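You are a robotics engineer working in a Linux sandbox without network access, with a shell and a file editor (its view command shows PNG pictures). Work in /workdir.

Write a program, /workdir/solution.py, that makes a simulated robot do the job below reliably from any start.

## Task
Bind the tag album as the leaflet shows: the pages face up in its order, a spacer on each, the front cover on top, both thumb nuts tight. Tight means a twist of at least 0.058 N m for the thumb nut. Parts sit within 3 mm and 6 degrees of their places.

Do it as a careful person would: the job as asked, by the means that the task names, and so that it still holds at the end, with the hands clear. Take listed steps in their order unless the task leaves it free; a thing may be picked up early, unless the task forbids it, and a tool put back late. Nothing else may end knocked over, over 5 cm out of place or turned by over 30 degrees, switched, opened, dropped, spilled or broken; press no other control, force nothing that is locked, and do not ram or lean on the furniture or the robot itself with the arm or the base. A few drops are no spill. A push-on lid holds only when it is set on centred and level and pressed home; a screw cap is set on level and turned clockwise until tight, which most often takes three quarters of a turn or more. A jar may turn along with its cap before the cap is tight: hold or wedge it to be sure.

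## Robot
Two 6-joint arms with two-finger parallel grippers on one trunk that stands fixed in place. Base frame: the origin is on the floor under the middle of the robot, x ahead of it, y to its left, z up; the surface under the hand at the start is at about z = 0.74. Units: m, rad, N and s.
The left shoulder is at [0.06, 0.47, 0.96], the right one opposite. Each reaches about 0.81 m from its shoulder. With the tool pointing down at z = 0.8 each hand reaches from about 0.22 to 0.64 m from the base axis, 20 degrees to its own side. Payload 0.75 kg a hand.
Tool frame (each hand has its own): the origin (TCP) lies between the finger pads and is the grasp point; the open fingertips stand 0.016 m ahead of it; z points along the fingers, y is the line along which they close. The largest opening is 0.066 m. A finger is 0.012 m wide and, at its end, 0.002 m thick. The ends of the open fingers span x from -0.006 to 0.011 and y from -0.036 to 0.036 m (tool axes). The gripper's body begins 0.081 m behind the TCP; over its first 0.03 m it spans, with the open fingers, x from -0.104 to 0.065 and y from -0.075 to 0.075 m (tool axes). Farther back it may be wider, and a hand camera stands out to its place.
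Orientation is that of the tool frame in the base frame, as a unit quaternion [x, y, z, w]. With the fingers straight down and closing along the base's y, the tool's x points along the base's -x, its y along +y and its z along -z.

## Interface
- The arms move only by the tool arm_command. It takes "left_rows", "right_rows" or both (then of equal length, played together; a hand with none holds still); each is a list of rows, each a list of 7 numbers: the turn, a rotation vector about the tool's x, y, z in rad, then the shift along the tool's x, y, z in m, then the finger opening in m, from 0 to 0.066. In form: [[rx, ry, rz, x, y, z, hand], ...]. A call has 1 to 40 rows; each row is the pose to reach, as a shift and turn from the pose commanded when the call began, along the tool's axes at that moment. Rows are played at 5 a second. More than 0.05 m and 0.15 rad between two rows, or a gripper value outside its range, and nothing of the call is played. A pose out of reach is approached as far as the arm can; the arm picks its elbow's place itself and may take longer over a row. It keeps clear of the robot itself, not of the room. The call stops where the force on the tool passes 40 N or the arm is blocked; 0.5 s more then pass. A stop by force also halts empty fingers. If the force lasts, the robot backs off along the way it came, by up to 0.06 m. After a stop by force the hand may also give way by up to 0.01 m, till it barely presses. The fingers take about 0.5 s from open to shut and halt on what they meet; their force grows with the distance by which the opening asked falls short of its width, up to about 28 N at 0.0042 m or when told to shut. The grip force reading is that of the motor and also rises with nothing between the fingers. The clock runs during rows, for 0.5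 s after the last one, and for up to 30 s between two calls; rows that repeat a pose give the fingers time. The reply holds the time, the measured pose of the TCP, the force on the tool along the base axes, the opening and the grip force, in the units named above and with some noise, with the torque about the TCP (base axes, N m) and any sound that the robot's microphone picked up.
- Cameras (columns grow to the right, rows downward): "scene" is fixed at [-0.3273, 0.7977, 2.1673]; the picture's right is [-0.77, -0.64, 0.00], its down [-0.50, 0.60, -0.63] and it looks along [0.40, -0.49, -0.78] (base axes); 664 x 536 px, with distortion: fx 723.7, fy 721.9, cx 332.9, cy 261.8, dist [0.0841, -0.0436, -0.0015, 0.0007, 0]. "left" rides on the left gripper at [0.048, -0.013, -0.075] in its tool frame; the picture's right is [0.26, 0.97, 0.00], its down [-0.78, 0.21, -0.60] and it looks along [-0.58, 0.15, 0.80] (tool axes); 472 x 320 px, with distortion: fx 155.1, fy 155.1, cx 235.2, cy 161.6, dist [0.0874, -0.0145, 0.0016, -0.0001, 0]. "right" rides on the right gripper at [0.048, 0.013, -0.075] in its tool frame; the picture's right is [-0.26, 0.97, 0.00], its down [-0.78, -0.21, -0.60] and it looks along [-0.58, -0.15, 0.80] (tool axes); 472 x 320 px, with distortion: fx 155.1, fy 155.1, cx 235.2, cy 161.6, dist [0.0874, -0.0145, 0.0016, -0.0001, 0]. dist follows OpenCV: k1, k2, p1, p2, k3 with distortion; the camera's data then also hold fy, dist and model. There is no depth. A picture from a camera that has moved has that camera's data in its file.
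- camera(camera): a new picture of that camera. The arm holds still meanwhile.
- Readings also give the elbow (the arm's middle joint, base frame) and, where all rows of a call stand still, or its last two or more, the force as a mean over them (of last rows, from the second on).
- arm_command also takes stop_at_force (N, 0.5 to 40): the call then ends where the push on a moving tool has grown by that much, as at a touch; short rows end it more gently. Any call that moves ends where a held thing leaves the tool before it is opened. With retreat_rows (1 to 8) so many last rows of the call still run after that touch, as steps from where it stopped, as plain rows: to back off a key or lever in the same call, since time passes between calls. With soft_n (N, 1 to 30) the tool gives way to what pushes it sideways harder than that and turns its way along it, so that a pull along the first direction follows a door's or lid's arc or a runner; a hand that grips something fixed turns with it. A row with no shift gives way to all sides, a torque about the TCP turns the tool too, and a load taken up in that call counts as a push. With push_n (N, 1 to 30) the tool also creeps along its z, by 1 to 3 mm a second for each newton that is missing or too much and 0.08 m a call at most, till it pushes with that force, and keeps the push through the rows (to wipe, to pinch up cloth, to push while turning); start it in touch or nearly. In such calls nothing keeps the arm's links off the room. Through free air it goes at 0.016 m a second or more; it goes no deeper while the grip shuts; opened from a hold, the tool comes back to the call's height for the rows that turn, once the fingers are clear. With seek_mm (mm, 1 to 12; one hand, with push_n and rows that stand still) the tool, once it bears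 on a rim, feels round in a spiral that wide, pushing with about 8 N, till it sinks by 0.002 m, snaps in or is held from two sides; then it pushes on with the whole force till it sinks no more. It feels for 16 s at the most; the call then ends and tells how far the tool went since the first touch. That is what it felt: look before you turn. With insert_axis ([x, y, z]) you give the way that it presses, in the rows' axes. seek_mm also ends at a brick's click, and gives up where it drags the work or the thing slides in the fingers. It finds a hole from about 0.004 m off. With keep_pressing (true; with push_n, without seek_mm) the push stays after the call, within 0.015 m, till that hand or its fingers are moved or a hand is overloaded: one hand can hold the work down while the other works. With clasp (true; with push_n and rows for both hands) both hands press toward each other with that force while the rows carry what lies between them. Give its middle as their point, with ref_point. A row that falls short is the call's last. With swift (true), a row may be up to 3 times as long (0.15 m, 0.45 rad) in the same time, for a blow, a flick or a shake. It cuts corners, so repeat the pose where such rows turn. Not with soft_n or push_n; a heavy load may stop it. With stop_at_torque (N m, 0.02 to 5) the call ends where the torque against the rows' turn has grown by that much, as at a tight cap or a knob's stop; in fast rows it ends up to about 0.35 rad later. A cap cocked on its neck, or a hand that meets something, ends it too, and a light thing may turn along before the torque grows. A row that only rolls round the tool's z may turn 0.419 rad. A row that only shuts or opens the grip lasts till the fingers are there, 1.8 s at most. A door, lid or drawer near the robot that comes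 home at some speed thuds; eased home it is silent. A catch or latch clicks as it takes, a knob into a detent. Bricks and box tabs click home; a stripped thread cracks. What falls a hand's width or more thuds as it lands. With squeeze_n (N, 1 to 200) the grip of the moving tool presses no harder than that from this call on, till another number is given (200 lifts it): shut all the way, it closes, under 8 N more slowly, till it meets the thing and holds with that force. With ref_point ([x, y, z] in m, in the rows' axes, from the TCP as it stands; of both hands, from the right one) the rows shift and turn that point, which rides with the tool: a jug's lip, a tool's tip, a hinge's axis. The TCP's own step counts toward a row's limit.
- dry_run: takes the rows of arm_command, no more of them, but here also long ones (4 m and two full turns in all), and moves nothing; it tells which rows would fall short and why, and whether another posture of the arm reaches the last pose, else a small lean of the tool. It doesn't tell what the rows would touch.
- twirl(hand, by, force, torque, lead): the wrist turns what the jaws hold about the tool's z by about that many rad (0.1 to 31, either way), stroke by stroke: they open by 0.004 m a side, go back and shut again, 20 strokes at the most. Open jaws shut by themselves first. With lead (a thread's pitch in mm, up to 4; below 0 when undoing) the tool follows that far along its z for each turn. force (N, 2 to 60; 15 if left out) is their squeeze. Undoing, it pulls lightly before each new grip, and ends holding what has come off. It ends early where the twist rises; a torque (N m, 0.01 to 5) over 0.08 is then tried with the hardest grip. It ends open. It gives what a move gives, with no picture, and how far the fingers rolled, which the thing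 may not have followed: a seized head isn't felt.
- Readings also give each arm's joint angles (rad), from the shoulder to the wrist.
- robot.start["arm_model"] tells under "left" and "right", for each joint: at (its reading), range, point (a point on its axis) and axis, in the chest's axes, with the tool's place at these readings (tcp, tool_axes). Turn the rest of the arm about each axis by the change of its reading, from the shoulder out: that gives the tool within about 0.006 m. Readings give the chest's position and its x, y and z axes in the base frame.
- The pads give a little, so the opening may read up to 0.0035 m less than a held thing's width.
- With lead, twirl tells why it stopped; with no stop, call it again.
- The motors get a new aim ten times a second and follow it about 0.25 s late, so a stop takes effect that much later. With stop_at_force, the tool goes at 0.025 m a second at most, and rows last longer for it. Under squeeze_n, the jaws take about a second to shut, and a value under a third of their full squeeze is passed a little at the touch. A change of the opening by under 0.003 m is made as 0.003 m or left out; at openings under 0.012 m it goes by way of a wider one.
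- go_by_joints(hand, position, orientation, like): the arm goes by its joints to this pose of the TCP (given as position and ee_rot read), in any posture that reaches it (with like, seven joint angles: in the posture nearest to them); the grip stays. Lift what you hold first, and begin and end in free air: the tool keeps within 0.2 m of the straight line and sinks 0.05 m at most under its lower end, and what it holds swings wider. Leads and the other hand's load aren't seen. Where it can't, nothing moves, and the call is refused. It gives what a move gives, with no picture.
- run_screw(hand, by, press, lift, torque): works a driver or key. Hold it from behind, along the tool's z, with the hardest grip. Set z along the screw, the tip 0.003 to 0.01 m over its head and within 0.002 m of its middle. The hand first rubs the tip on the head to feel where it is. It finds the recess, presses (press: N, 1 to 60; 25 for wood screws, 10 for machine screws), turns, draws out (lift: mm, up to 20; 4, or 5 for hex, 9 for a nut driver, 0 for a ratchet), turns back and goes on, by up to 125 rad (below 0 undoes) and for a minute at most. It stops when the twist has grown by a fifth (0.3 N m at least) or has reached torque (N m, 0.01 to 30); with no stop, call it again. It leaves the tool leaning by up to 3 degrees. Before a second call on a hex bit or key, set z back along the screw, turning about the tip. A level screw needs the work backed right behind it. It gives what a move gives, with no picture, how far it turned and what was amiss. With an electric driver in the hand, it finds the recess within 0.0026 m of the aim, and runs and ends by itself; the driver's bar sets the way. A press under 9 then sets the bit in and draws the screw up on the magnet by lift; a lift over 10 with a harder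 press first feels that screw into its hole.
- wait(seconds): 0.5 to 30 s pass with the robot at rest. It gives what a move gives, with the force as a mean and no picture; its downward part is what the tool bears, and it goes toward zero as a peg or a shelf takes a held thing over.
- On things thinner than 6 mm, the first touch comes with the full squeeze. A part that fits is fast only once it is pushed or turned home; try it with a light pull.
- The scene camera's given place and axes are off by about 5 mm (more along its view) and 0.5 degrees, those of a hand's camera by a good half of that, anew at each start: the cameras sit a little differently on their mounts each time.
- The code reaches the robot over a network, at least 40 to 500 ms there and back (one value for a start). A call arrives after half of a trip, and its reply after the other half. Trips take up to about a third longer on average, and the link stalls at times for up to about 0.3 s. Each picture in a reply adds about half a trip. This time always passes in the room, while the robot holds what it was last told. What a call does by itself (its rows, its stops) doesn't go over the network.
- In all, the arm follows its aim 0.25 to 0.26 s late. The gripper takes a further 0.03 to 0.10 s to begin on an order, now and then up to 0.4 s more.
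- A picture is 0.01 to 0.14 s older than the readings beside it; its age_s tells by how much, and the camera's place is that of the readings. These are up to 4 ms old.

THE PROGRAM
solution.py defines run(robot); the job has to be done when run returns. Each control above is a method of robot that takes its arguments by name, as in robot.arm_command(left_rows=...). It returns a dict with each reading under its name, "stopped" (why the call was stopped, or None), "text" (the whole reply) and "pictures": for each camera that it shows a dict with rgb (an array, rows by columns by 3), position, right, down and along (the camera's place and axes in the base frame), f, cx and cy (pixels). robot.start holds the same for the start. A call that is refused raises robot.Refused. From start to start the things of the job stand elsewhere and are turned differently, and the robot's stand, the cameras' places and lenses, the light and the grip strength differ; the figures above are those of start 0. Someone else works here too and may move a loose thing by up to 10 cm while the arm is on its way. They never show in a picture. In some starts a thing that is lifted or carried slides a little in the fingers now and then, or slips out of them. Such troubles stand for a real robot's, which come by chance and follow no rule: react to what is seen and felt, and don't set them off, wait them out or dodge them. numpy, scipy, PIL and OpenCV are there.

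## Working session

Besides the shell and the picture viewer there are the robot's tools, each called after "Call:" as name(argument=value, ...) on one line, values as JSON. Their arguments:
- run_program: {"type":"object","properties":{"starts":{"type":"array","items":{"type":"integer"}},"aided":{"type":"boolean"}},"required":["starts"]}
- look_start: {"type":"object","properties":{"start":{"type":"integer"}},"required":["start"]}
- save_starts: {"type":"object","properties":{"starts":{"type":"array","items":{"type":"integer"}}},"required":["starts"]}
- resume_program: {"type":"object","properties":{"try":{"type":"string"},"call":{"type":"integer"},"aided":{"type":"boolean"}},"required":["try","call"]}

Start 0 reads:
clock: 0.0
left_position: [0.3258, 0.1387, 1.023]
left_ee_rot: [0.0, 1.0, 0.005, -0.004]
left_wrist_force: [1.0, 0.9, -0.1]
left_ft_torque: [0.0, -0.03, 0.0]
left_width: 0.0659
left_grasp_force: 0.0
left_joint angles: [0.895, 0.236, 0.0, 1.386, 0.0, 1.534, 0.894]
left_elbow: [0.14, 0.3699, 1.238]
right_position: [0.3182, -0.1551, 1.0531]
right_ee_rot: [-0.001, 1.0, -0.005, -0.004]
right_wrist_force: [-0.1, 0.5, -0.3]
right_ft_torque: [0.02, -0.01, 0.0]
right_width: 0.0659
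right_grasp_force: 0.1
right_joint angles: [0.883, 0.169, 0.0, 1.377, 0.002, 1.607, 0.881]
right_elbow: [0.1292, -0.3849, 1.2458]
chest position: [0.0, -0.0001, 0.9601]
chest axes: [[1.0, 0.0, 0.0], [0.0, 1.0, 0.0], [0.0, 0.0, 1.0]]
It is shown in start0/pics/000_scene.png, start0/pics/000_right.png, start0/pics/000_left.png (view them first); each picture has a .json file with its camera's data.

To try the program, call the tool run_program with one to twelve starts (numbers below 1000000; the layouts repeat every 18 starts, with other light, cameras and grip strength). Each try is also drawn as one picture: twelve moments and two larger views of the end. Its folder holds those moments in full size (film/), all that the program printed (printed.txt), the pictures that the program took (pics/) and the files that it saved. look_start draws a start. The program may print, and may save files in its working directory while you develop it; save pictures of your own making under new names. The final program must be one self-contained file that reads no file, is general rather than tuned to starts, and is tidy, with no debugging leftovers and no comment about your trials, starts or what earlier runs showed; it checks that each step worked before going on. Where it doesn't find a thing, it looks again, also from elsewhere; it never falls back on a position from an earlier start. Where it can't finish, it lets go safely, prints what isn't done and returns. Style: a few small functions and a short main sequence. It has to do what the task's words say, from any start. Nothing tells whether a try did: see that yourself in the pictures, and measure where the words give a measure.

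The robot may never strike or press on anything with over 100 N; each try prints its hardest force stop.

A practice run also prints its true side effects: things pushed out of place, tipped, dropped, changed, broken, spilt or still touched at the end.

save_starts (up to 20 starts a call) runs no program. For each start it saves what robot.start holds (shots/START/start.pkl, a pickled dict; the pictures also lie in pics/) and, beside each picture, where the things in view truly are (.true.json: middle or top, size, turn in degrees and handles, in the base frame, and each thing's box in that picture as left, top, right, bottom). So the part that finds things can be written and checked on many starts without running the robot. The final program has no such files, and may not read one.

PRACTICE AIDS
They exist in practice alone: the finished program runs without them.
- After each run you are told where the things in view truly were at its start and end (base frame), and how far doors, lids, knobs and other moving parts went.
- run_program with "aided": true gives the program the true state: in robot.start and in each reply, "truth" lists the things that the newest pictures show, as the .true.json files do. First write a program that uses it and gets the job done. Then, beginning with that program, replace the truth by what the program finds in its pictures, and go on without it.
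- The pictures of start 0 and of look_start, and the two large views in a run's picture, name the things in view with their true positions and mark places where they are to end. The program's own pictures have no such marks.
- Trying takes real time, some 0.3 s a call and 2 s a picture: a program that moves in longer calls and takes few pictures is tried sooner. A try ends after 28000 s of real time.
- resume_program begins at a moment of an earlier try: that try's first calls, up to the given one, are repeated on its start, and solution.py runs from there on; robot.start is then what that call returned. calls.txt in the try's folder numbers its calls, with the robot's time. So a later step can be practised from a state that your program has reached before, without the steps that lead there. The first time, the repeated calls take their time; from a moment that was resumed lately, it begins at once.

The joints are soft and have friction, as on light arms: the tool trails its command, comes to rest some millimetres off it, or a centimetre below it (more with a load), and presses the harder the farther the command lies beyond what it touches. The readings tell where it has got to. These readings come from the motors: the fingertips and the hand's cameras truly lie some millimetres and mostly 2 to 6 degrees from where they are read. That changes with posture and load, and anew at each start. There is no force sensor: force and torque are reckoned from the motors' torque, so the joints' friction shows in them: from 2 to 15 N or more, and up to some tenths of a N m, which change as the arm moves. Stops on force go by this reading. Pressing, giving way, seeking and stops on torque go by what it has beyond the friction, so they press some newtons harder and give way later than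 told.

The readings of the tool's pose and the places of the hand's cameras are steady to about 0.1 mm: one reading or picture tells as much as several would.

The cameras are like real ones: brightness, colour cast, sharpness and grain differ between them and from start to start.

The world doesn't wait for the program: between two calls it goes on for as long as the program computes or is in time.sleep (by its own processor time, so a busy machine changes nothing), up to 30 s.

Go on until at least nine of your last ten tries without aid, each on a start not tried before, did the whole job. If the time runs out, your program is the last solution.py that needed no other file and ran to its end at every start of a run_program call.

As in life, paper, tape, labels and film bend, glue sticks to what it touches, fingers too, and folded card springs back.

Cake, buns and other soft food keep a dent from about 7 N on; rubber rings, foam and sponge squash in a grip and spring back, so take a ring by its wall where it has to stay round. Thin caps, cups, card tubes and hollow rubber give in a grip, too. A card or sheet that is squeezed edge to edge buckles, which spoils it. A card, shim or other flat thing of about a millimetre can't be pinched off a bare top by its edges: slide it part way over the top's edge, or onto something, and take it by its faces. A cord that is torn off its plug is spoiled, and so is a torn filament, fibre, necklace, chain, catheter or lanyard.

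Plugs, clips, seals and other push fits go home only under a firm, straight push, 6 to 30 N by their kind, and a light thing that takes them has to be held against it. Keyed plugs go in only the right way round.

```bash
cd /workdir; ls -laR . | head -50; cat start0/pics/*.json; nproc; free -g; python3 -c "import numpy, scipy, cv2, PIL; print(numpy.__version__, scipy.__version__, cv2.__version__, PIL.__version__)"
```

```text
.:
total 16
drwxr-xr-x  4 agent agent 4096 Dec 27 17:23 .
drwxr-xr-x 22 root  root  4096 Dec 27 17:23 ..
drwxr-xr-x  2 agent agent 4096 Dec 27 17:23 pics
drwxr-xr-x  3 agent agent 4096 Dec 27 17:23 start0

./pics:
total 8
drwxr-xr-x 2 agent agent 4096 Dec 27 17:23 .
drwxr-xr-x 4 agent agent 4096 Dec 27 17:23 ..

./start0:
total 12
drwxr-xr-x 3 agent agent 4096 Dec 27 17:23 .
drwxr-xr-x 4 agent agent 4096 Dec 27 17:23 ..
drwxr-xr-x 2 agent agent 4096 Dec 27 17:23 pics

./start0/pics:
total 996
drwxr-xr-x 2 agent agent   4096 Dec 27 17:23 .
drwxr-xr-x 3 agent agent   4096 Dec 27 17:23 ..
-rw-r--r-- 1 agent agent    273 Jan  1  1970 000_left.json
-rw-r--r-- 1 agent agent 258454 Jan  1  1970 000_left.png
-rw-r--r-- 1 agent agent    279 Jan  1  1970 000_right.json
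-rw-r--r-- 1 agent agent 252943 Jan  1  1970 000_right.png
-rw-r--r-- 1 agent agent    279 Jan  1  1970 000_scene.json
-rw-r--r-- 1 agent agent 482254 Jan  1  1970 000_scene.png
{"position": [0.2777, 0.1254, 1.097], "right": [-0.255, 0.9669, 0.0111], "down": [0.7798, 0.1989, 0.5937], "along": [0.5717, 0.16, -0.8047], "f": 155.1, "cx": 235.2, "cy": 161.6, "fy": 155.1, "dist": [0.0874, -0.0145, 0.0016, -0.0001, 0], "model": "radial", "age_s": 0.023}{"position": [0.2709, -0.1421, 1.128], "right": [0.2554, 0.9668, -0.0104], "down": [0.7791, -0.1994, 0.5943], "along": [0.5725, -0.1599, -0.8042], "f": 155.1, "cx": 235.2, "cy": 161.6, "fy": 155.1, "dist": [0.0874, -0.0145, 0.0016, -0.0001, 0], "model": "radial", "age_s": 0.029}{"position": [-0.3273, 0.7977, 2.1673], "right": [-0.7689, -0.6394, 0.0], "down": [-0.4956, 0.5961, -0.6317], "along": [0.4039, -0.4857, -0.7752], "f": 723.7, "cx": 332.9, "cy": 261.8, "fy": 721.9, "dist": [0.0841, -0.0436, -0.0015, 0.0007, 0], "model": "radial", "age_s": 0.096}2
               total        used        free      shared  buff/cache   available
Mem:               3           0           3           0           0           3
Swap:              0           0           0
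2.3.5 1.16.1 4.12.0 12.3.0
```

View /workdir/start0/pics/000_scene.png

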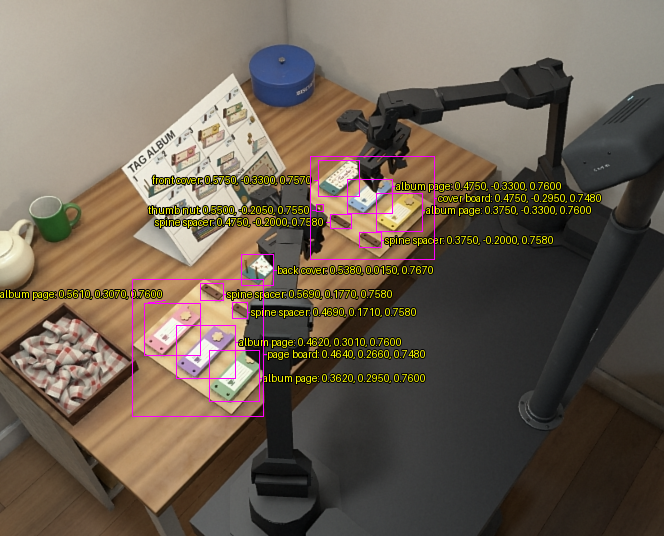

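View /workdir/start0/pics/000_right.png

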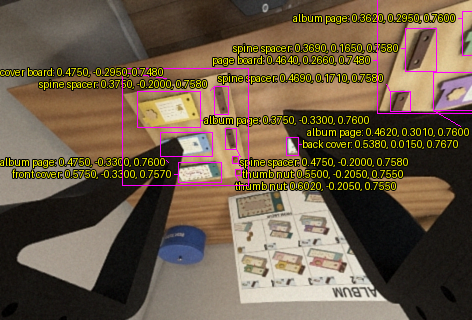

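View /workdir/start0/pics/000_left.png

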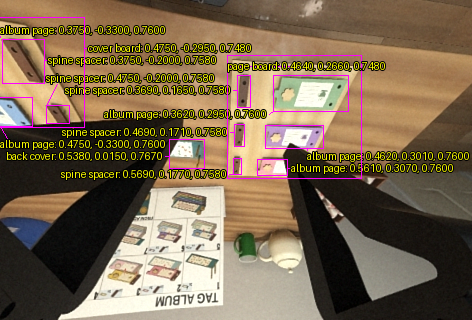

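Call:
save_starts(starts=[0,1,2,3,4,5,6,7,8,9,10,11,12,13,14,15,16,17])

```text
shots/0: start.pkl, pics/000_scene.true.json, pics/000_right.true.json, pics/000_left.true.json
shots/1: start.pkl, pics/000_scene.true.json, pics/000_right.true.json, pics/000_left.true.json
shots/2: start.pkl, pics/000_scene.true.json, pics/000_right.true.json, pics/000_left.true.json
shots/3: start.pkl, pics/000_scene.true.json, pics/000_right.true.json, pics/000_left.true.json
shots/4: start.pkl, pics/000_scene.true.json, pics/000_right.true.json, pics/000_left.true.json
shots/5: start.pkl, pics/000_scene.true.json, pics/000_right.true.json, pics/000_left.true.json
shots/6: start.pkl, pics/000_scene.true.json, pics/000_right.true.json, pics/000_left.true.json
shots/7: start.pkl, pics/000_scene.true.json, pics/000_right.true.json, pics/000_left.true.json
shots/8: start.pkl, pics/000_scene.true.json, pics/000_right.true.json, pics/000_left.true.json
shots/9: start.pkl, pics/000_scene.true.json, pics/000_right.true.json, pics/000_left.true.json
shots/10: start.pkl, pics/000_scene.true.json, pics/000_right.true.json, pics/000_left.true.json
shots/11: start.pkl, pics/000_scene.true.json, pics/000_right.true.json, pics/000_left.true.json
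shots/12: start.pkl, pics/000_scene.true.json, pics/000_right.true.json, pics/000_left.true.json
shots/13: start.pkl, pics/000_scene.true.json, pics/000_right.true.json, pics/000_left.true.json
shots/14: start.pkl, pics/000_scene.true.json, pics/000_right.true.json, pics/000_left.true.json
shots/15: start.pkl, pics/000_scene.true.json, pics/000_right.true.json, pics/000_left.true.json
shots/16: start.pkl, pics/000_scene.true.json, pics/000_right.true.json, pics/000_left.true.json
shots/17: start.pkl, pics/000_scene.true.json, pics/000_right.true.json, pics/000_left.true.json
```

```bash
cd /workdir; ls -R shots | head -30; cat shots/0/pics/*scene*.true.json
```

```text
shots:
0
1
10
11
12
13
14
15
16
17
2
3
4
5
6
7
8
9

shots/0:
pics
start.pkl

shots/0/pics:
000_left.json
000_left.png
000_left.true.json
000_right.json
000_right.png
{"time_s": 0.0, "things": [{"name": "back cover", "centre": [0.538, 0.015, 0.767], "size": [0.135, 0.058, 0.054], "yaw": -88.0, "tilt": 0, "foot_top_z": [0.74, 0.794], "box": [241, 254, 273, 285]}, {"name": "album page", "centre": [0.561, 0.307, 0.76], "size": [0.135, 0.058, 0.007], "yaw": -87.0, "tilt": 0, "foot_top_z": [0.756, 0.763], "box": [144, 303, 200, 355]}, {"name": "spine spacer", "centre": [0.369, 0.165, 0.758], "size": [0.018, 0.058, 0.005], "yaw": -87.0, "tilt": 0, "foot_top_z": [0.756, 0.761]}, {"name": "album page", "centre": [0.375, -0.33, 0.76], "size": [0.135, 0.058, 0.007], "yaw": -90.0, "tilt": 0, "foot_top_z": [0.756, 0.763], "box": [376, 193, 422, 231]}, {"name": "spine spacer", "centre": [0.469, 0.171, 0.758], "size": [0.018, 0.058, 0.005], "yaw": -87.0, "tilt": 0, "foot_top_z": [0.756, 0.761], "box": [232, 302, 247, 318]}, {"name": "album page", "centre": [0.362, 0.295, 0.76], "size": [0.135, 0.058, 0.007], "yaw": -87.0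, "tilt": 0, "foot_top_z": [0.756, 0.763], "box": [209, 350, 259, 401]}, {"name": "spine spacer", "centre": [0.569, 0.177, 0.758], "size": [0.018, 0.058, 0.005], "yaw": -87.0, "tilt": 0, "foot_top_z": [0.756, 0.761], "box": [200, 283, 223, 300]}, {"name": "album page", "centre": [0.475, -0.33, 0.76], "size": [0.135, 0.058, 0.007], "yaw": -90.0, "tilt": 0, "foot_top_z": [0.756, 0.763], "box": [347, 179, 392, 213]}, {"name": "spine spacer", "centre": [0.375, -0.2, 0.758], "size": [0.018, 0.058, 0.005], "yaw": -90.0, "tilt": 0, "foot_top_z": [0.756, 0.761], "box": [359, 232, 381, 247]}, {"name": "album page", "centre": [0.462, 0.301, 0.76], "size": [0.135, 0.058, 0.007], "yaw": -87.0, "tilt": 0, "foot_top_z": [0.756, 0.763], "box": [176, 325, 235, 378]}, {"name": "spine spacer", "centre": [0.475, -0.2, 0.758], "size": [0.018, 0.058, 0.005], "yaw": -90.0, "tilt": 0, "foot_top_z": [0.756, 0.761], "box": [330, 214, 351, 228]}, {"name": "front cover", "centre": [0.575, -0.33, 0.757], "size": [0.135, 0.058, 0.003], "yaw": -90.0, "tilt": 0, "foot_top_z": [0.756, 0.759], "box": [318, 160, 359, 196]}, {"name": "thumb nut", "centre": [0.55, -0.205, 0.755], "size": [0.018, 0.018, 0.014], "yaw": 90.0, "tilt": 0, "foot_top_z": [0.748, 0.761], "box": [316, 204, 323, 211]}, {"name": "thumb nut", "centre": [0.602, -0.205, 0.755], "size": [0.018, 0.018, 0.014], "yaw": 90.0, "tilt": 0, "foot_top_z": [0.748, 0.761]}, {"name": "page board", "centre": [0.464, 0.266, 0.748], "size": [0.24, 0.3, 0.016], "yaw": -87.0, "tilt": 0, "foot_top_z": [0.74, 0.756], "box": [132, 279, 263, 416]}, {"name": "cover board", "centre": [0.475, -0.295, 0.748], "size": [0.24, 0.3, 0.016], "yaw": -90.0, "tilt": 0, "foot_top_z": [0.74, 0.756], "box": [310, 156, 434, 259]}]}
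```

```bash
cd /workdir; cat > t1.py <<'E'
import json,pickle,glob
for s in range(18):
    T={}
    for c in ['scene','left','right']:
        for t in json.load(open(f'shots/{s}/pics/000_{c}.true.json'))['things']:
            T[(t['name'],tuple(t['centre']))]=t
    print('---',s)
    for k in sorted(T):
        t=T[k]; print('  ',t['name'],t['centre'],t['size'],t['yaw'],t['foot_top_z'], {a:b for a,b in t.items() if a not in('name','centre','size','yaw','tilt','foot_top_z','box')})
d=pickle.load(open('shots/0/start.pkl','rb'))
for k,v in d.items():
    if k!='pictures': print(k,v)
print({k:{a:(b.shape if a=='rgb' else b) for a,b in v.items()} for k,v in d['pictures'].items()})
E
python3 t1.py > t1.txt; head -75 t1.txt; tail -40 t1.txt
```

```text
--- 0
   album page [0.362, 0.295, 0.76] [0.135, 0.058, 0.007] -87.0 [0.756, 0.763] {}
   album page [0.375, -0.33, 0.76] [0.135, 0.058, 0.007] -90.0 [0.756, 0.763] {}
   album page [0.462, 0.301, 0.76] [0.135, 0.058, 0.007] -87.0 [0.756, 0.763] {}
   album page [0.475, -0.33, 0.76] [0.135, 0.058, 0.007] -90.0 [0.756, 0.763] {}
   album page [0.561, 0.307, 0.76] [0.135, 0.058, 0.007] -87.0 [0.756, 0.763] {}
   back cover [0.538, 0.015, 0.767] [0.135, 0.058, 0.054] -88.0 [0.74, 0.794] {}
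   cover board [0.475, -0.295, 0.748] [0.24, 0.3, 0.016] -90.0 [0.74, 0.756] {}
   front cover [0.575, -0.33, 0.757] [0.135, 0.058, 0.003] -90.0 [0.756, 0.759] {}
   page board [0.464, 0.266, 0.748] [0.24, 0.3, 0.016] -87.0 [0.74, 0.756] {}
   spine spacer [0.369, 0.165, 0.758] [0.018, 0.058, 0.005] -87.0 [0.756, 0.761] {}
   spine spacer [0.375, -0.2, 0.758] [0.018, 0.058, 0.005] -90.0 [0.756, 0.761] {}
   spine spacer [0.469, 0.171, 0.758] [0.018, 0.058, 0.005] -87.0 [0.756, 0.761] {}
   spine spacer [0.475, -0.2, 0.758] [0.018, 0.058, 0.005] -90.0 [0.756, 0.761] {}
   spine spacer [0.569, 0.177, 0.758] [0.018, 0.058, 0.005] -87.0 [0.756, 0.761] {}
   thumb nut [0.55, -0.205, 0.755] [0.018, 0.018, 0.014] 90.0 [0.748, 0.761] {}
   thumb nut [0.602, -0.205, 0.755] [0.018, 0.018, 0.014] 90.0 [0.748, 0.761] {}
--- 1
   album page [0.322, 0.297, 0.76] [0.135, 0.058, 0.007] -73.0 [0.756, 0.763] {}
   album page [0.335, -0.282, 0.76] [0.135, 0.058, 0.007] -88.0 [0.756, 0.763] {}
   album page [0.418, 0.326, 0.76] [0.135, 0.058, 0.007] -73.0 [0.756, 0.763] {}
   album page [0.435, -0.279, 0.76] [0.135, 0.058, 0.007] -88.0 [0.756, 0.763] {}
   album page [0.514, 0.354, 0.76] [0.135, 0.058, 0.007] -73.0 [0.756, 0.763] {}
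   back cover [0.42, 0.038, 0.767] [0.135, 0.058, 0.054] -112.0 [0.74, 0.794] {}
   cover board [0.434, -0.244, 0.748] [0.24, 0.3, 0.016] -88.0 [0.74, 0.756] {}
   front cover [0.535, -0.276, 0.757] [0.135, 0.058, 0.003] -88.0 [0.756, 0.759] {}
   page board [0.428, 0.292, 0.748] [0.24, 0.3, 0.016] -73.0 [0.74, 0.756] {}
   spine spacer [0.331, -0.152, 0.758] [0.018, 0.058, 0.005] -88.0 [0.756, 0.761] {}
   spine spacer [0.36, 0.172, 0.758] [0.018, 0.058, 0.005] -73.0 [0.756, 0.761] {}
   spine spacer [0.431, -0.149, 0.758] [0.018, 0.058, 0.005] -88.0 [0.756, 0.761] {}
   spine spacer [0.456, 0.201, 0.758] [0.018, 0.058, 0.005] -73.0 [0.756, 0.761] {}
   spine spacer [0.551, 0.23, 0.758] [0.018, 0.058, 0.005] -73.0 [0.756, 0.761] {}
   thumb nut [0.499, -0.145, 0.755] [0.018, 0.018, 0.014] -128.0 [0.748, 0.761] {}
   thumb nut [0.545, -0.132, 0.755] [0.018, 0.018, 0.014] -131.0 [0.748, 0.761] {}
--- 2
   album page [0.325, -0.28, 0.76] [0.135, 0.058, 0.007] -90.0 [0.756, 0.763] {}
   album page [0.35, 0.36, 0.76] [0.135, 0.058, 0.007] -103.0 [0.756, 0.763] {}
   album page [0.425, -0.28, 0.76] [0.135, 0.058, 0.007] -90.0 [0.756, 0.763] {}
   album page [0.447, 0.337, 0.76] [0.135, 0.058, 0.007] -103.0 [0.756, 0.763] {}
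   album page [0.545, 0.314, 0.76] [0.135, 0.058, 0.007] -103.0 [0.756, 0.763] {}
   back cover [0.443, 0.029, 0.767] [0.135, 0.058, 0.054] -83.0 [0.74, 0.794] {}
   cover board [0.425, -0.245, 0.748] [0.24, 0.3, 0.016] -90.0 [0.74, 0.756] {}
   front cover [0.525, -0.28, 0.757] [0.135, 0.058, 0.003] -90.0 [0.756, 0.759] {}
   page board [0.439, 0.303, 0.748] [0.24, 0.3, 0.016] -103.0 [0.74, 0.756] {}
   spine spacer [0.32, 0.233, 0.758] [0.018, 0.058, 0.005] -103.0 [0.756, 0.761] {}
   spine spacer [0.325, -0.15, 0.758] [0.018, 0.058, 0.005] -90.0 [0.756, 0.761] {}
   spine spacer [0.418, 0.21, 0.758] [0.018, 0.058, 0.005] -103.0 [0.756, 0.761] {}
   spine spacer [0.425, -0.15, 0.758] [0.018, 0.058, 0.005] -90.0 [0.756, 0.761] {}
   spine spacer [0.515, 0.188, 0.758] [0.018, 0.058, 0.005] -103.0 [0.756, 0.761] {}
   thumb nut [0.517, -0.141, 0.755] [0.018, 0.018, 0.014] -164.0 [0.748, 0.761] {}
   thumb nut [0.552, -0.155, 0.755] [0.018, 0.018, 0.014] 90.0 [0.748, 0.761] {}
--- 3
   album page [0.312, 0.337, 0.76] [0.135, 0.058, 0.007] -87.0 [0.756, 0.763] {}
   album page [0.325, -0.28, 0.76] [0.135, 0.058, 0.007] -90.0 [0.756, 0.763] {}
   album page [0.412, 0.342, 0.76] [0.135, 0.058, 0.007] -87.0 [0.756, 0.763] {}
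   album page [0.425, -0.28, 0.76] [0.135, 0.058, 0.007] -90.0 [0.756, 0.763] {}
   album page [0.511, 0.348, 0.76] [0.135, 0.058, 0.007] -87.0 [0.756, 0.763] {}
   back cover [0.43, 0.043, 0.767] [0.135, 0.058, 0.054] -86.0 [0.74, 0.794] {}
   cover board [0.425, -0.245, 0.748] [0.24, 0.3, 0.016] -90.0 [0.74, 0.756] {}
   front cover [0.525, -0.28, 0.757] [0.135, 0.058, 0.003] -90.0 [0.756, 0.759] {}
   page board [0.414, 0.307, 0.748] [0.24, 0.3, 0.016] -87.0 [0.74, 0.756] {}
   spine spacer [0.319, 0.207, 0.758] [0.018, 0.058, 0.005] -87.0 [0.756, 0.761] {}
   spine spacer [0.325, -0.15, 0.758] [0.018, 0.058, 0.005] -90.0 [0.756, 0.761] {}
   spine spacer [0.419, 0.212, 0.758] [0.018, 0.058, 0.005] -87.0 [0.756, 0.761] {}
   spine spacer [0.425, -0.15, 0.758] [0.018, 0.058, 0.005] -90.0 [0.756, 0.761] {}
   spine spacer [0.519, 0.218, 0.758] [0.018, 0.058, 0.005] -87.0 [0.756, 0.761] {}
   thumb nut [0.5, -0.155, 0.755] [0.018, 0.018, 0.014] 90.0 [0.748, 0.761] {}
   thumb nut [0.551, -0.17, 0.755] [0.018, 0.018, 0.014] -83.0 [0.748, 0.761] {}
--- 4
   album page [0.29, 0.298, 0.76] [0.135, 0.058, 0.007] -90.0 [0.756, 0.763] {}
   album page [0.298, -0.337, 0.76] [0.135, 0.058, 0.007] -86.0 [0.756, 0.763] {}
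   album page [0.39, 0.298, 0.76] [0.135, 0.058, 0.007] -90.0 [0.756, 0.763] {}
   album page [0.398, -0.33, 0.76] [0.135, 0.058, 0.007] -86.0 [0.756, 0.763] {}
   album page [0.49, 0.298, 0.76] [0.135, 0.058, 0.007] -90.0 [0.756, 0.763] {}
   back cover [0.362, -0.002, 0.767] [0.135, 0.058, 0.054] -89.0 [0.74, 0.794] {}
text clock: 0.0
left_position: [0.3258, 0.1387, 1.023]
left_ee_rot: [0.0, 1.0, 0.005, -0.004]
left_wrist_force: [1.0, 0.9, -0.1]
left_ft_torque: [0.0, -0.03, 0.0]
left_width: 0.0659
left_grasp_force: 0.0
left_joint angles: [0.895, 0.236, 0.0, 1.386, 0.0, 1.534, 0.894]
left_elbow: [0.14, 0.3699, 1.238]
right_position: [0.3182, -0.1551, 1.0531]
right_ee_rot: [-0.001, 1.0, -0.005, -0.004]
right_wrist_force: [-0.1, 0.5, -0.3]
right_ft_torque: [0.02, -0.01, 0.0]
right_width: 0.0659
right_grasp_force: 0.1
right_joint angles: [0.883, 0.169, 0.0, 1.377, 0.002, 1.607, 0.881]
right_elbow: [0.1292, -0.3849, 1.2458]
chest position: [0.0, -0.0001, 0.9601]
chest axes: [[1.0, 0.0, 0.0], [0.0, 1.0, 0.0], [0.0, 0.0, 1.0]]
clock 0.0
left_position [0.3258, 0.1387, 1.023]
left_ee_rot [0.0, 1.0, 0.005, -0.004]
left_wrist_force [1.0, 0.9, -0.1]
left_ft_torque [0.0, -0.03, 0.0]
left_width 0.0659
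left_grasp_force 0.0
left_joint angles [0.895, 0.236, 0.0, 1.386, 0.0, 1.534, 0.894]
left_elbow [0.14, 0.3699, 1.238]
right_position [0.3182, -0.1551, 1.0531]
right_ee_rot [-0.001, 1.0, -0.005, -0.004]
right_wrist_force [-0.1, 0.5, -0.3]
right_ft_torque [0.02, -0.01, 0.0]
right_width 0.0659
right_grasp_force 0.1
right_joint angles [0.883, 0.169, 0.0, 1.377, 0.002, 1.607, 0.881]
right_elbow [0.1292, -0.3849, 1.2458]
chest position [0.0, -0.0001, 0.9601]
chest axes [[1.0, 0.0, 0.0], [0.0, 1.0, 0.0], [0.0, 0.0, 1.0]]
arm_model {'left': {'at': [0.89448, 0.23527, 0.0, 1.38632, 0.00035, 1.53397, 0.89343], 'range': [[-3.05433, 3.05433], [-1.81514, 1.22173], [0.0, 0.0], [0.03491, 3.10669], [-3.05433, 3.05433], [-1.8326, 2.19911], [-3.05433, 3.05433]], 'point': [[0.06, 0.47, -0.048], [0.06, 0.47, 0.0], [0.06, 0.47, 0.0], [0.14, 0.3703, 0.2778], [0.265, 0.2145, 0.2677], [0.3275, 0.1366, 0.2626], [0.3266, 0.1377, 0.1579]], 'axis': [[0.0, 0.0, -1.0], [0.7799, 0.6259, 0.0], [0.0, 0.0, 0.0], [0.7799, 0.6259, 0.0], [-0.6251, 0.7789, 0.0509], [0.7799, 0.6259, -0.0003], [0.009, -0.0108, 0.9999]], 'slides': [False, False, False, False, False, False, False], 'tcp': [0.3258, 0.1388, 0.0629], 'tool_axes': [[-1.0, 0.0003, 0.0083], [0.0004, 0.9999, 0.0108], [-0.0083, 0.0108, -0.9999]]}, 'right': {'at': [0.88349, 0.17017, 0.0, 1.37619, 0.00122, 1.60692, 0.88174], 'range': [[-3.05433, 3.05433], [-1.81514, 1.22173], [0.0, 0.0], [0.03491, 3.10669], [-3.05433, 3.05433], [-1.8326, 2.19911], [-3.05433, 3.05433]], 'point': [[0.06, -0.47, -0.0481], [0.06, -0.47, 0.0], [0.06, -0.47, 0.0], [0.1295, -0.3854, 0.2856], [0.2563, -0.2308, 0.2905], [0.3197, -0.1535, 0.2929], [0.3189, -0.1544, 0.1882]], 'axis': [[0.0, 0.0, 1.0], [-0.773, 0.6344, 0.0], [0.0, 0.0, 0.0], [-0.773, 0.6344, 0.0], [0.6342, 0.7728, 0.0244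], [-0.773, 0.6344, 0.0012], [-0.0083, -0.0083, -0.9999]], 'slides': [False, False, False, False, False, False, False], 'tcp': [0.3181, -0.1552, 0.0932], 'tool_axes': [[-1.0, -0.0011, 0.0076], [-0.0011, 1.0, -0.0083], [-0.0075, -0.0083, -0.9999]]}}
{'scene': {'position': array([-0.3273,  0.7977,  2.1673]), 'right': array([-0.7689, -0.6394,  0.    ]), 'down': array([-0.4956,  0.5961, -0.6317]), 'along': array([ 0.4039, -0.4857, -0.7752]), 'f': 723.7, 'cx': 332.9, 'cy': 261.8, 'fy': 721.9, 'dist': array([ 0.0841, -0.0436, -0.0015,  0.0007,  0.    ]), 'model': 'radial', 'age_s': 0.096, 'rgb': (536, 664, 3)}, 'right': {'position': array([ 0.2709, -0.1421,  1.128 ]), 'right': array([ 0.2554,  0.9668, -0.0104]), 'down': array([ 0.7791, -0.1994,  0.5943]), 'along': array([ 0.5725, -0.1599, -0.8042]), 'f': 155.1, 'cx': 235.2, 'cy': 161.6, 'fy': 155.1, 'dist': array([ 0.0874, -0.0145,  0.0016, -0.0001,  0.    ]), 'model': 'radial', 'age_s': 0.029, 'rgb': (320, 472, 3)}, 'left': {'position': array([0.2777, 0.1254, 1.097 ]), 'right': array([-0.255 ,  0.9669,  0.0111]), 'down': array([0.7798, 0.1989, 0.5937]), 'along': array([ 0.5717,  0.16  , -0.8047]), 'f': 155.1, 'cx': 235.2, 'cy': 161.6, 'fy': 155.1, 'dist': array([ 0.0874, -0.0145,  0.0016, -0.0001,  0.    ]), 'model': 'radial', 'age_s': 0.023, 'rgb': (320, 472, 3)}}
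```

```bash
cd /workdir; mkdir -p v; python3 -c "
from PIL import Image
im=Image.open('shots/0/pics/000_scene.png'); print(im.size)
im.crop((100,50,460,430)).resize((1440,1520),Image.LANCZOS).save('v/a.png')
"
```

```text
(664, 536)
```

View /workdir/v/a.png

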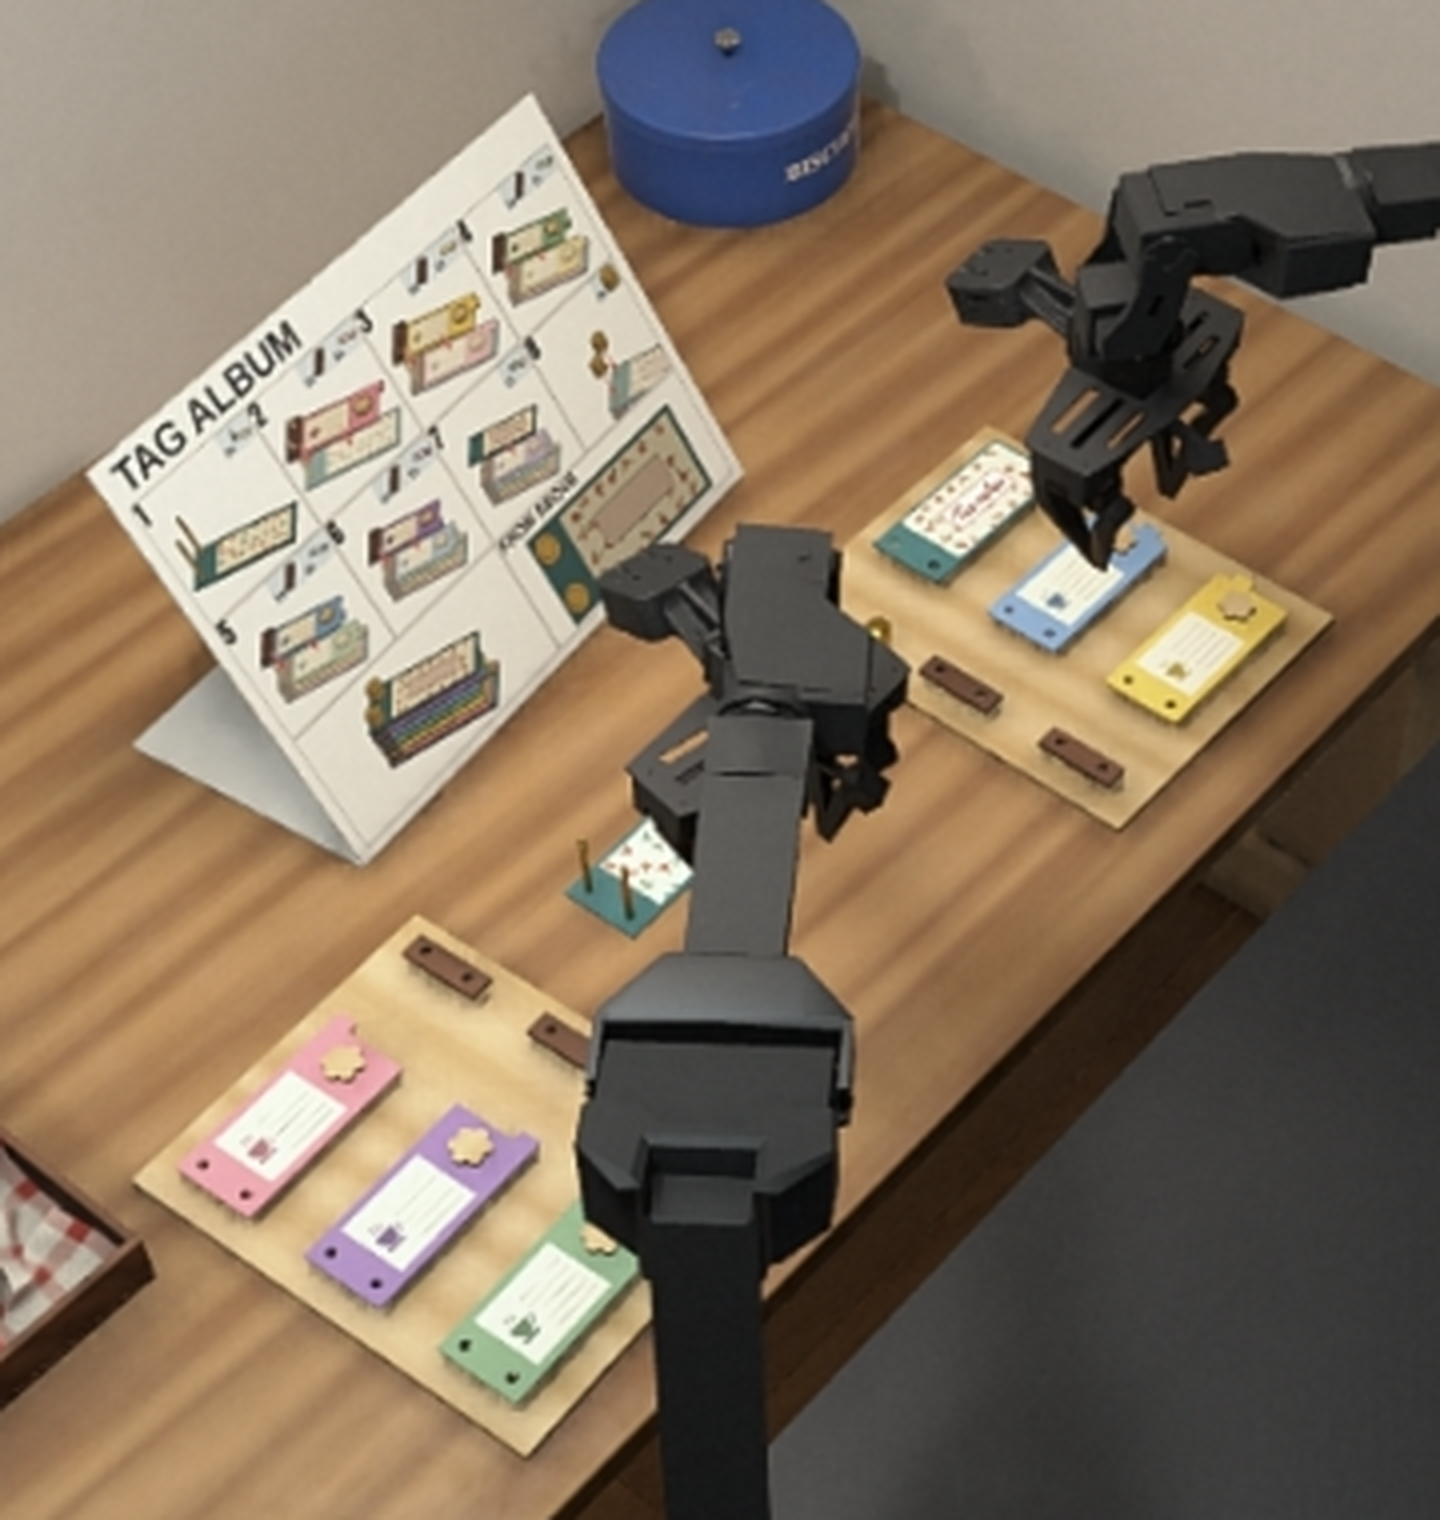

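```bash
cd /workdir; python3 -c "
from PIL import Image, ImageDraw
for k in range(3):
    W=Image.new('RGB',(664*3,536*2))
    for i in range(6):
        s=k*6+i
        im=Image.open(f'shots/{s}/pics/000_scene.png').convert('RGB').resize((664,536))
        ImageDraw.Draw(im).text((5,5),str(s),fill=(255,0,0))
        W.paste(im,((i%3)*664,(i//3)*536))
    W.save(f'v/m{k}.png')
"; grep -E "^---|back cover|board|nut" t1.txt; for s in $(seq 0 17); do cat shots/$s/pics/000_scene.json; echo; done
```

```text
--- 0
   back cover [0.538, 0.015, 0.767] [0.135, 0.058, 0.054] -88.0 [0.74, 0.794] {}
   cover board [0.475, -0.295, 0.748] [0.24, 0.3, 0.016] -90.0 [0.74, 0.756] {}
   page board [0.464, 0.266, 0.748] [0.24, 0.3, 0.016] -87.0 [0.74, 0.756] {}
   thumb nut [0.55, -0.205, 0.755] [0.018, 0.018, 0.014] 90.0 [0.748, 0.761] {}
   thumb nut [0.602, -0.205, 0.755] [0.018, 0.018, 0.014] 90.0 [0.748, 0.761] {}
--- 1
   back cover [0.42, 0.038, 0.767] [0.135, 0.058, 0.054] -112.0 [0.74, 0.794] {}
   cover board [0.434, -0.244, 0.748] [0.24, 0.3, 0.016] -88.0 [0.74, 0.756] {}
   page board [0.428, 0.292, 0.748] [0.24, 0.3, 0.016] -73.0 [0.74, 0.756] {}
   thumb nut [0.499, -0.145, 0.755] [0.018, 0.018, 0.014] -128.0 [0.748, 0.761] {}
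   thumb nut [0.545, -0.132, 0.755] [0.018, 0.018, 0.014] -131.0 [0.748, 0.761] {}
--- 2
   back cover [0.443, 0.029, 0.767] [0.135, 0.058, 0.054] -83.0 [0.74, 0.794] {}
   cover board [0.425, -0.245, 0.748] [0.24, 0.3, 0.016] -90.0 [0.74, 0.756] {}
   page board [0.439, 0.303, 0.748] [0.24, 0.3, 0.016] -103.0 [0.74, 0.756] {}
   thumb nut [0.517, -0.141, 0.755] [0.018, 0.018, 0.014] -164.0 [0.748, 0.761] {}
   thumb nut [0.552, -0.155, 0.755] [0.018, 0.018, 0.014] 90.0 [0.748, 0.761] {}
--- 3
   back cover [0.43, 0.043, 0.767] [0.135, 0.058, 0.054] -86.0 [0.74, 0.794] {}
   cover board [0.425, -0.245, 0.748] [0.24, 0.3, 0.016] -90.0 [0.74, 0.756] {}
   page board [0.414, 0.307, 0.748] [0.24, 0.3, 0.016] -87.0 [0.74, 0.756] {}
   thumb nut [0.5, -0.155, 0.755] [0.018, 0.018, 0.014] 90.0 [0.748, 0.761] {}
   thumb nut [0.551, -0.17, 0.755] [0.018, 0.018, 0.014] -83.0 [0.748, 0.761] {}
--- 4
   back cover [0.362, -0.002, 0.767] [0.135, 0.058, 0.054] -89.0 [0.74, 0.794] {}
   cover board [0.395, -0.295, 0.748] [0.24, 0.3, 0.016] -86.0 [0.74, 0.756] {}
   page board [0.39, 0.263, 0.748] [0.24, 0.3, 0.016] -90.0 [0.74, 0.756] {}
   thumb nut [0.479, -0.187, 0.755] [0.018, 0.018, 0.014] -111.0 [0.748, 0.761] {}
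   thumb nut [0.515, -0.196, 0.755] [0.018, 0.018, 0.014] 94.0 [0.748, 0.761] {}
--- 5
   back cover [0.51, -0.022, 0.767] [0.135, 0.058, 0.054] 19.0 [0.74, 0.794] {}
   cover board [0.475, -0.295, 0.748] [0.24, 0.3, 0.016] -90.0 [0.74, 0.756] {}
   page board [0.509, 0.271, 0.748] [0.24, 0.3, 0.016] -91.0 [0.74, 0.756] {}
   thumb nut [0.55, -0.205, 0.755] [0.018, 0.018, 0.014] 90.0 [0.748, 0.761] {}
   thumb nut [0.602, -0.205, 0.755] [0.018, 0.018, 0.014] 90.0 [0.748, 0.761] {}
--- 6
   back cover [0.512, -0.055, 0.767] [0.135, 0.058, 0.054] -58.0 [0.74, 0.794] {}
   cover board [0.474, -0.341, 0.748] [0.24, 0.3, 0.016] -89.0 [0.74, 0.756] {}
   page board [0.502, 0.217, 0.748] [0.24, 0.3, 0.016] -86.0 [0.74, 0.756] {}
   thumb nut [0.548, -0.251, 0.755] [0.018, 0.018, 0.014] 91.0 [0.748, 0.761] {}
   thumb nut [0.607, -0.27, 0.755] [0.018, 0.018, 0.014] -147.0 [0.748, 0.761] {}
--- 7
   back cover [0.452, 0.043, 0.767] [0.135, 0.058, 0.054] -121.0 [0.74, 0.794] {}
   cover board [0.427, -0.239, 0.748] [0.24, 0.3, 0.016] -93.0 [0.74, 0.756] {}
   page board [0.44, 0.293, 0.748] [0.24, 0.3, 0.016] -78.0 [0.74, 0.756] {}
   thumb nut [0.521, -0.151, 0.755] [0.018, 0.018, 0.014] 151.0 [0.748, 0.761] {}
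   thumb nut [0.558, -0.155, 0.755] [0.018, 0.018, 0.014] 87.0 [0.748, 0.761] {}
--- 8
   back cover [0.519, -0.009, 0.767] [0.135, 0.058, 0.054] -76.0 [0.74, 0.794] {}
   cover board [0.475, -0.295, 0.748] [0.24, 0.3, 0.016] -90.0 [0.74, 0.756] {}
   page board [0.479, 0.249, 0.748] [0.24, 0.3, 0.016] -88.0 [0.74, 0.756] {}
   thumb nut [0.55, -0.205, 0.755] [0.018, 0.018, 0.014] 90.0 [0.748, 0.761] {}
   thumb nut [0.602, -0.205, 0.755] [0.018, 0.018, 0.014] 90.0 [0.748, 0.761] {}
--- 9
   back cover [0.423, -0.061, 0.767] [0.135, 0.058, 0.054] -99.0 [0.74, 0.794] {}
   cover board [0.398, -0.345, 0.748] [0.24, 0.3, 0.016] -87.0 [0.74, 0.756] {}
   thumb nut [0.468, -0.251, 0.755] [0.018, 0.018, 0.014] 93.0 [0.748, 0.761] {}
   thumb nut [0.52, -0.249, 0.755] [0.018, 0.018, 0.014] 93.0 [0.748, 0.761] {}
--- 10
   back cover [0.507, 0.055, 0.767] [0.135, 0.058, 0.054] -123.0 [0.74, 0.794] {}
   cover board [0.475, -0.245, 0.748] [0.24, 0.3, 0.016] -90.0 [0.74, 0.756] {}
   page board [0.493, 0.297, 0.748] [0.24, 0.3, 0.016] -88.0 [0.74, 0.756] {}
   thumb nut [0.566, -0.143, 0.755] [0.018, 0.018, 0.014] 25.0 [0.748, 0.761] {}
   thumb nut [0.618, -0.148, 0.755] [0.018, 0.018, 0.014] -80.0 [0.748, 0.761] {}
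--- 11
   back cover [0.383, 0.011, 0.767] [0.135, 0.058, 0.054] -100.0 [0.74, 0.794] {}
   cover board [0.381, -0.286, 0.748] [0.24, 0.3, 0.016] -90.0 [0.74, 0.756] {}
   page board [0.392, 0.257, 0.748] [0.24, 0.3, 0.016] -87.0 [0.74, 0.756] {}
   thumb nut [0.456, -0.197, 0.755] [0.018, 0.018, 0.014] 90.0 [0.748, 0.761] {}
   thumb nut [0.511, -0.187, 0.755] [0.018, 0.018, 0.014] -141.0 [0.748, 0.761] {}
--- 12
   back cover [0.403, 0.025, 0.767] [0.135, 0.058, 0.054] -22.0 [0.74, 0.794] {}
   cover board [0.445, -0.245, 0.748] [0.24, 0.3, 0.016] -94.0 [0.74, 0.756] {}
   page board [0.439, 0.314, 0.748] [0.24, 0.3, 0.016] -95.0 [0.74, 0.756] {}
   thumb nut [0.526, -0.16, 0.755] [0.018, 0.018, 0.014] 86.0 [0.748, 0.761] {}
   thumb nut [0.593, -0.144, 0.755] [0.018, 0.018, 0.014] -90.0 [0.748, 0.761] {}
--- 13
   back cover [0.488, -0.025, 0.767] [0.135, 0.058, 0.054] 173.0 [0.74, 0.794] {}
   cover board [0.425, -0.295, 0.748] [0.24, 0.3, 0.016] -90.0 [0.74, 0.756] {}
   page board [0.425, 0.258, 0.748] [0.24, 0.3, 0.016] -91.0 [0.74, 0.756] {}
   thumb nut [0.516, -0.191, 0.755] [0.018, 0.018, 0.014] 89.0 [0.748, 0.761] {}
   thumb nut [0.552, -0.205, 0.755] [0.018, 0.018, 0.014] 90.0 [0.748, 0.761] {}
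--- 14
   back cover [0.486, 0.064, 0.767] [0.135, 0.058, 0.054] -108.0 [0.74, 0.794] {}
   cover board [0.441, -0.238, 0.748] [0.24, 0.3, 0.016] -84.0 [0.74, 0.756] {}
   page board [0.431, 0.303, 0.748] [0.24, 0.3, 0.016] -87.0 [0.74, 0.756] {}
   thumb nut [0.527, -0.15, 0.755] [0.018, 0.018, 0.014] -73.0 [0.748, 0.761] {}
   thumb nut [0.558, -0.135, 0.755] [0.018, 0.018, 0.014] 96.0 [0.748, 0.761] {}
--- 15
   back cover [0.533, -0.037, 0.767] [0.135, 0.058, 0.054] 54.0 [0.74, 0.794] {}
   cover board [0.475, -0.295, 0.748] [0.24, 0.3, 0.016] -90.0 [0.74, 0.756] {}
   page board [0.493, 0.254, 0.748] [0.24, 0.3, 0.016] -99.0 [0.74, 0.756] {}
   thumb nut [0.55, -0.205, 0.755] [0.018, 0.018, 0.014] 90.0 [0.748, 0.761] {}
   thumb nut [0.602, -0.205, 0.755] [0.018, 0.018, 0.014] 90.0 [0.748, 0.761] {}
--- 16
   back cover [0.504, 0.061, 0.767] [0.135, 0.058, 0.054] 65.0 [0.74, 0.794] {}
   cover board [0.49, -0.244, 0.748] [0.24, 0.3, 0.016] -93.0 [0.74, 0.756] {}
   page board [0.476, 0.297, 0.748] [0.24, 0.3, 0.016] -87.0 [0.74, 0.756] {}
   thumb nut [0.559, -0.147, 0.755] [0.018, 0.018, 0.014] -122.0 [0.748, 0.761] {}
   thumb nut [0.602, -0.167, 0.755] [0.018, 0.018, 0.014] -33.0 [0.748, 0.761] {}
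--- 17
   back cover [0.444, 0.0, 0.767] [0.135, 0.058, 0.054] 96.0 [0.74, 0.794] {}
   cover board [0.436, -0.238, 0.748] [0.24, 0.3, 0.016] -85.0 [0.74, 0.756] {}
   page board [0.422, 0.305, 0.748] [0.24, 0.3, 0.016] -77.0 [0.74, 0.756] {}
   thumb nut [0.503, -0.141, 0.755] [0.018, 0.018, 0.014] 95.0 [0.748, 0.761] {}
   thumb nut [0.545, -0.156, 0.755] [0.018, 0.018, 0.014] 1.0 [0.748, 0.761] {}
{"position": [-0.3273, 0.7977, 2.1673], "right": [-0.7689, -0.6394, 0.0], "down": [-0.4956, 0.5961, -0.6317], "along": [0.4039, -0.4857, -0.7752], "f": 723.7, "cx": 332.9, "cy": 261.8, "fy": 721.9, "dist": [0.0841, -0.0436, -0.0015, 0.0007, 0], "model": "radial", "age_s": 0.096}
{"position": [0.2419, 0.6645, 1.5665], "right": [-0.9722, -0.2342, 0.0], "down": [-0.1846, 0.7665, -0.6151], "along": [0.144, -0.598, -0.7884], "f": 631.2, "cx": 332.9, "cy": 261.8, "fy": 629.6, "dist": [0.0841, -0.0436, -0.0015, 0.0007, 0], "model": "radial", "age_s": 0.039}
{"position": [0.0915, 0.7194, 1.9571], "right": [-0.9329, -0.3601, 0.0], "down": [-0.3052, 0.7906, -0.5309], "along": [0.1912, -0.4953, -0.8474], "f": 723.7, "cx": 332.9, "cy": 261.8, "fy": 721.9, "dist": [0.0841, -0.0436, -0.0015, 0.0007, 0], "model": "radial", "age_s": 0.088}
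{"position": [0.0501, -0.2362, 2.1214], "right": [0.6423, -0.7665, 0.0], "down": [-0.7422, -0.6219, -0.2498], "along": [0.1915, 0.1604, -0.9683], "f": 723.7, "cx": 332.9, "cy": 261.8, "fy": 721.9, "dist": [0.0841, -0.0436, -0.0015, 0.0007, 0], "model": "radial", "age_s": 0.034}
{"position": [-0.2238, -0.4565, 1.4851], "right": [0.6646, -0.7472, 0.0], "down": [-0.4988, -0.4436, -0.7446], "along": [0.5564, 0.4948, -0.6676], "f": 692.9, "cx": 332.9, "cy": 261.8, "fy": 691.1, "dist": [0.0841, -0.0436, -0.0015, 0.0007, 0], "model": "radial", "age_s": 0.029}
{"position": [0.1693, 0.6945, 1.4193], "right": [-0.8993, -0.4373, 0.0], "down": [-0.2878, 0.5918, -0.753], "along": [0.3293, -0.6771, -0.6581], "f": 616.9, "cx": 332.9, "cy": 261.8, "fy": 615.3, "dist": [0.0841, -0.0436, -0.0015, 0.0007, 0], "model": "radial", "age_s": 0.094}
{"position": [0.1615, 0.6776, 1.3885], "right": [-0.9473, -0.3202, 0.0], "down": [-0.1993, 0.5896, -0.7827], "along": [0.2506, -0.7415, -0.6224], "f": 637.6, "cx": 332.9, "cy": 261.8, "fy": 636.0, "dist": [0.0841, -0.0436, -0.0015, 0.0007, 0], "model": "radial", "age_s": 0.025}
{"position": [-0.7129, 1.3101, 2.309], "right": [-0.7766, -0.63, 0.0], "down": [-0.4163, 0.5131, -0.7506], "along": [0.4729, -0.5829, -0.6608], "f": 723.7, "cx": 332.9, "cy": 261.8, "fy": 721.9, "dist": [0.0841, -0.0436, -0.0015, 0.0007, 0], "model": "radial", "age_s": 0.079}
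{"position": [0.4474, 0.6632, 1.4906], "right": [-0.9997, -0.0259, 0.0], "down": [-0.0195, 0.7518, -0.6591], "along": [0.017, -0.6589, -0.7521], "f": 645.0, "cx": 332.9, "cy": 261.8, "fy": 643.3, "dist": [0.0841, -0.0436, -0.0015, 0.0007, 0], "model": "radial", "age_s": 0.108}
{"position": [-0.0263, 0.0937, 2.1149], "right": [-0.3767, -0.9263, 0.0], "down": [-0.8803, 0.358, -0.3113], "along": [0.2884, -0.1173, -0.9503], "f": 723.7, "cx": 332.9, "cy": 261.8, "fy": 721.9, "dist": [0.0841, -0.0436, -0.0015, 0.0007, 0], "model": "radial", "age_s": 0.082}
{"position": [0.2982, 0.1344, 1.805], "right": [-0.9296, -0.3685, 0.0], "down": [-0.3645, 0.9195, -0.1474], "along": [0.0543, -0.137, -0.9891], "f": 466.9, "cx": 332.9, "cy": 261.8, "fy": 465.7, "dist": [0.0841, -0.0436, -0.0015, 0.0007, 0], "model": "radial", "age_s": 0.103}
{"position": [-0.2323, 0.5406, 1.3572], "right": [-0.7655, -0.6435, 0.0], "down": [-0.3573, 0.425, -0.8317], "along": [0.5352, -0.6366, -0.5552], "f": 645.9, "cx": 332.9, "cy": 261.8, "fy": 644.3, "dist": [0.0841, -0.0436, -0.0015, 0.0007, 0], "model": "radial", "age_s": 0.041}
{"position": [0.1734, -0.2263, 1.7742], "right": [0.6918, -0.7221, 0.0], "down": [-0.6947, -0.6656, -0.2728], "along": [0.197, 0.1887, -0.9621], "f": 463.7, "cx": 332.9, "cy": 261.8, "fy": 462.5, "dist": [0.0841, -0.0436, -0.0015, 0.0007, 0], "model": "radial", "age_s": 0.032}
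{"position": [-0.1593, 0.9809, 2.1245], "right": [-0.8803, -0.4745, 0.0], "down": [-0.3605, 0.6689, -0.6501], "along": [0.3085, -0.5722, -0.7599], "f": 723.7, "cx": 332.9, "cy": 261.8, "fy": 721.9, "dist": [0.0841, -0.0436, -0.0015, 0.0007, 0], "model": "radial", "age_s": 0.072}
{"position": [0.0663, 0.8337, 1.1715], "right": [-0.8857, -0.4642, 0.0], "down": [-0.1832, 0.3495, -0.9189], "along": [0.4265, -0.8139, -0.3946], "f": 711.5, "cx": 332.9, "cy": 261.8, "fy": 709.7, "dist": [0.0841, -0.0436, -0.0015, 0.0007, 0], "model": "radial", "age_s": 0.099}
{"position": [0.2358, 0.0795, 1.8134], "right": [-0.7255, -0.6883, 0.0], "down": [-0.6738, 0.7102, -0.2038], "along": [0.1403, -0.1479, -0.979], "f": 600.1, "cx": 332.9, "cy": 261.8, "fy": 598.6, "dist": [0.0841, -0.0436, -0.0015, 0.0007, 0], "model": "radial", "age_s": 0.068}
{"position": [0.1616, 0.6037, 1.5832], "right": [-0.929, -0.3701, 0.0], "down": [-0.2974, 0.7466, -0.5952], "along": [0.2202, -0.5529, -0.8036], "f": 616.8, "cx": 332.9, "cy": 261.8, "fy": 615.2, "dist": [0.0841, -0.0436, -0.0015, 0.0007, 0], "model": "radial", "age_s": 0.063}
{"position": [0.0673, 0.7608, 1.3727], "right": [-0.8743, -0.4854, 0.0], "down": [-0.2986, 0.5378, -0.7884], "along": [0.3827, -0.6893, -0.6152], "f": 686.6, "cx": 332.9, "cy": 261.8, "fy": 684.9, "dist": [0.0841, -0.0436, -0.0015, 0.0007, 0], "model": "radial", "age_s": 0.077}
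```

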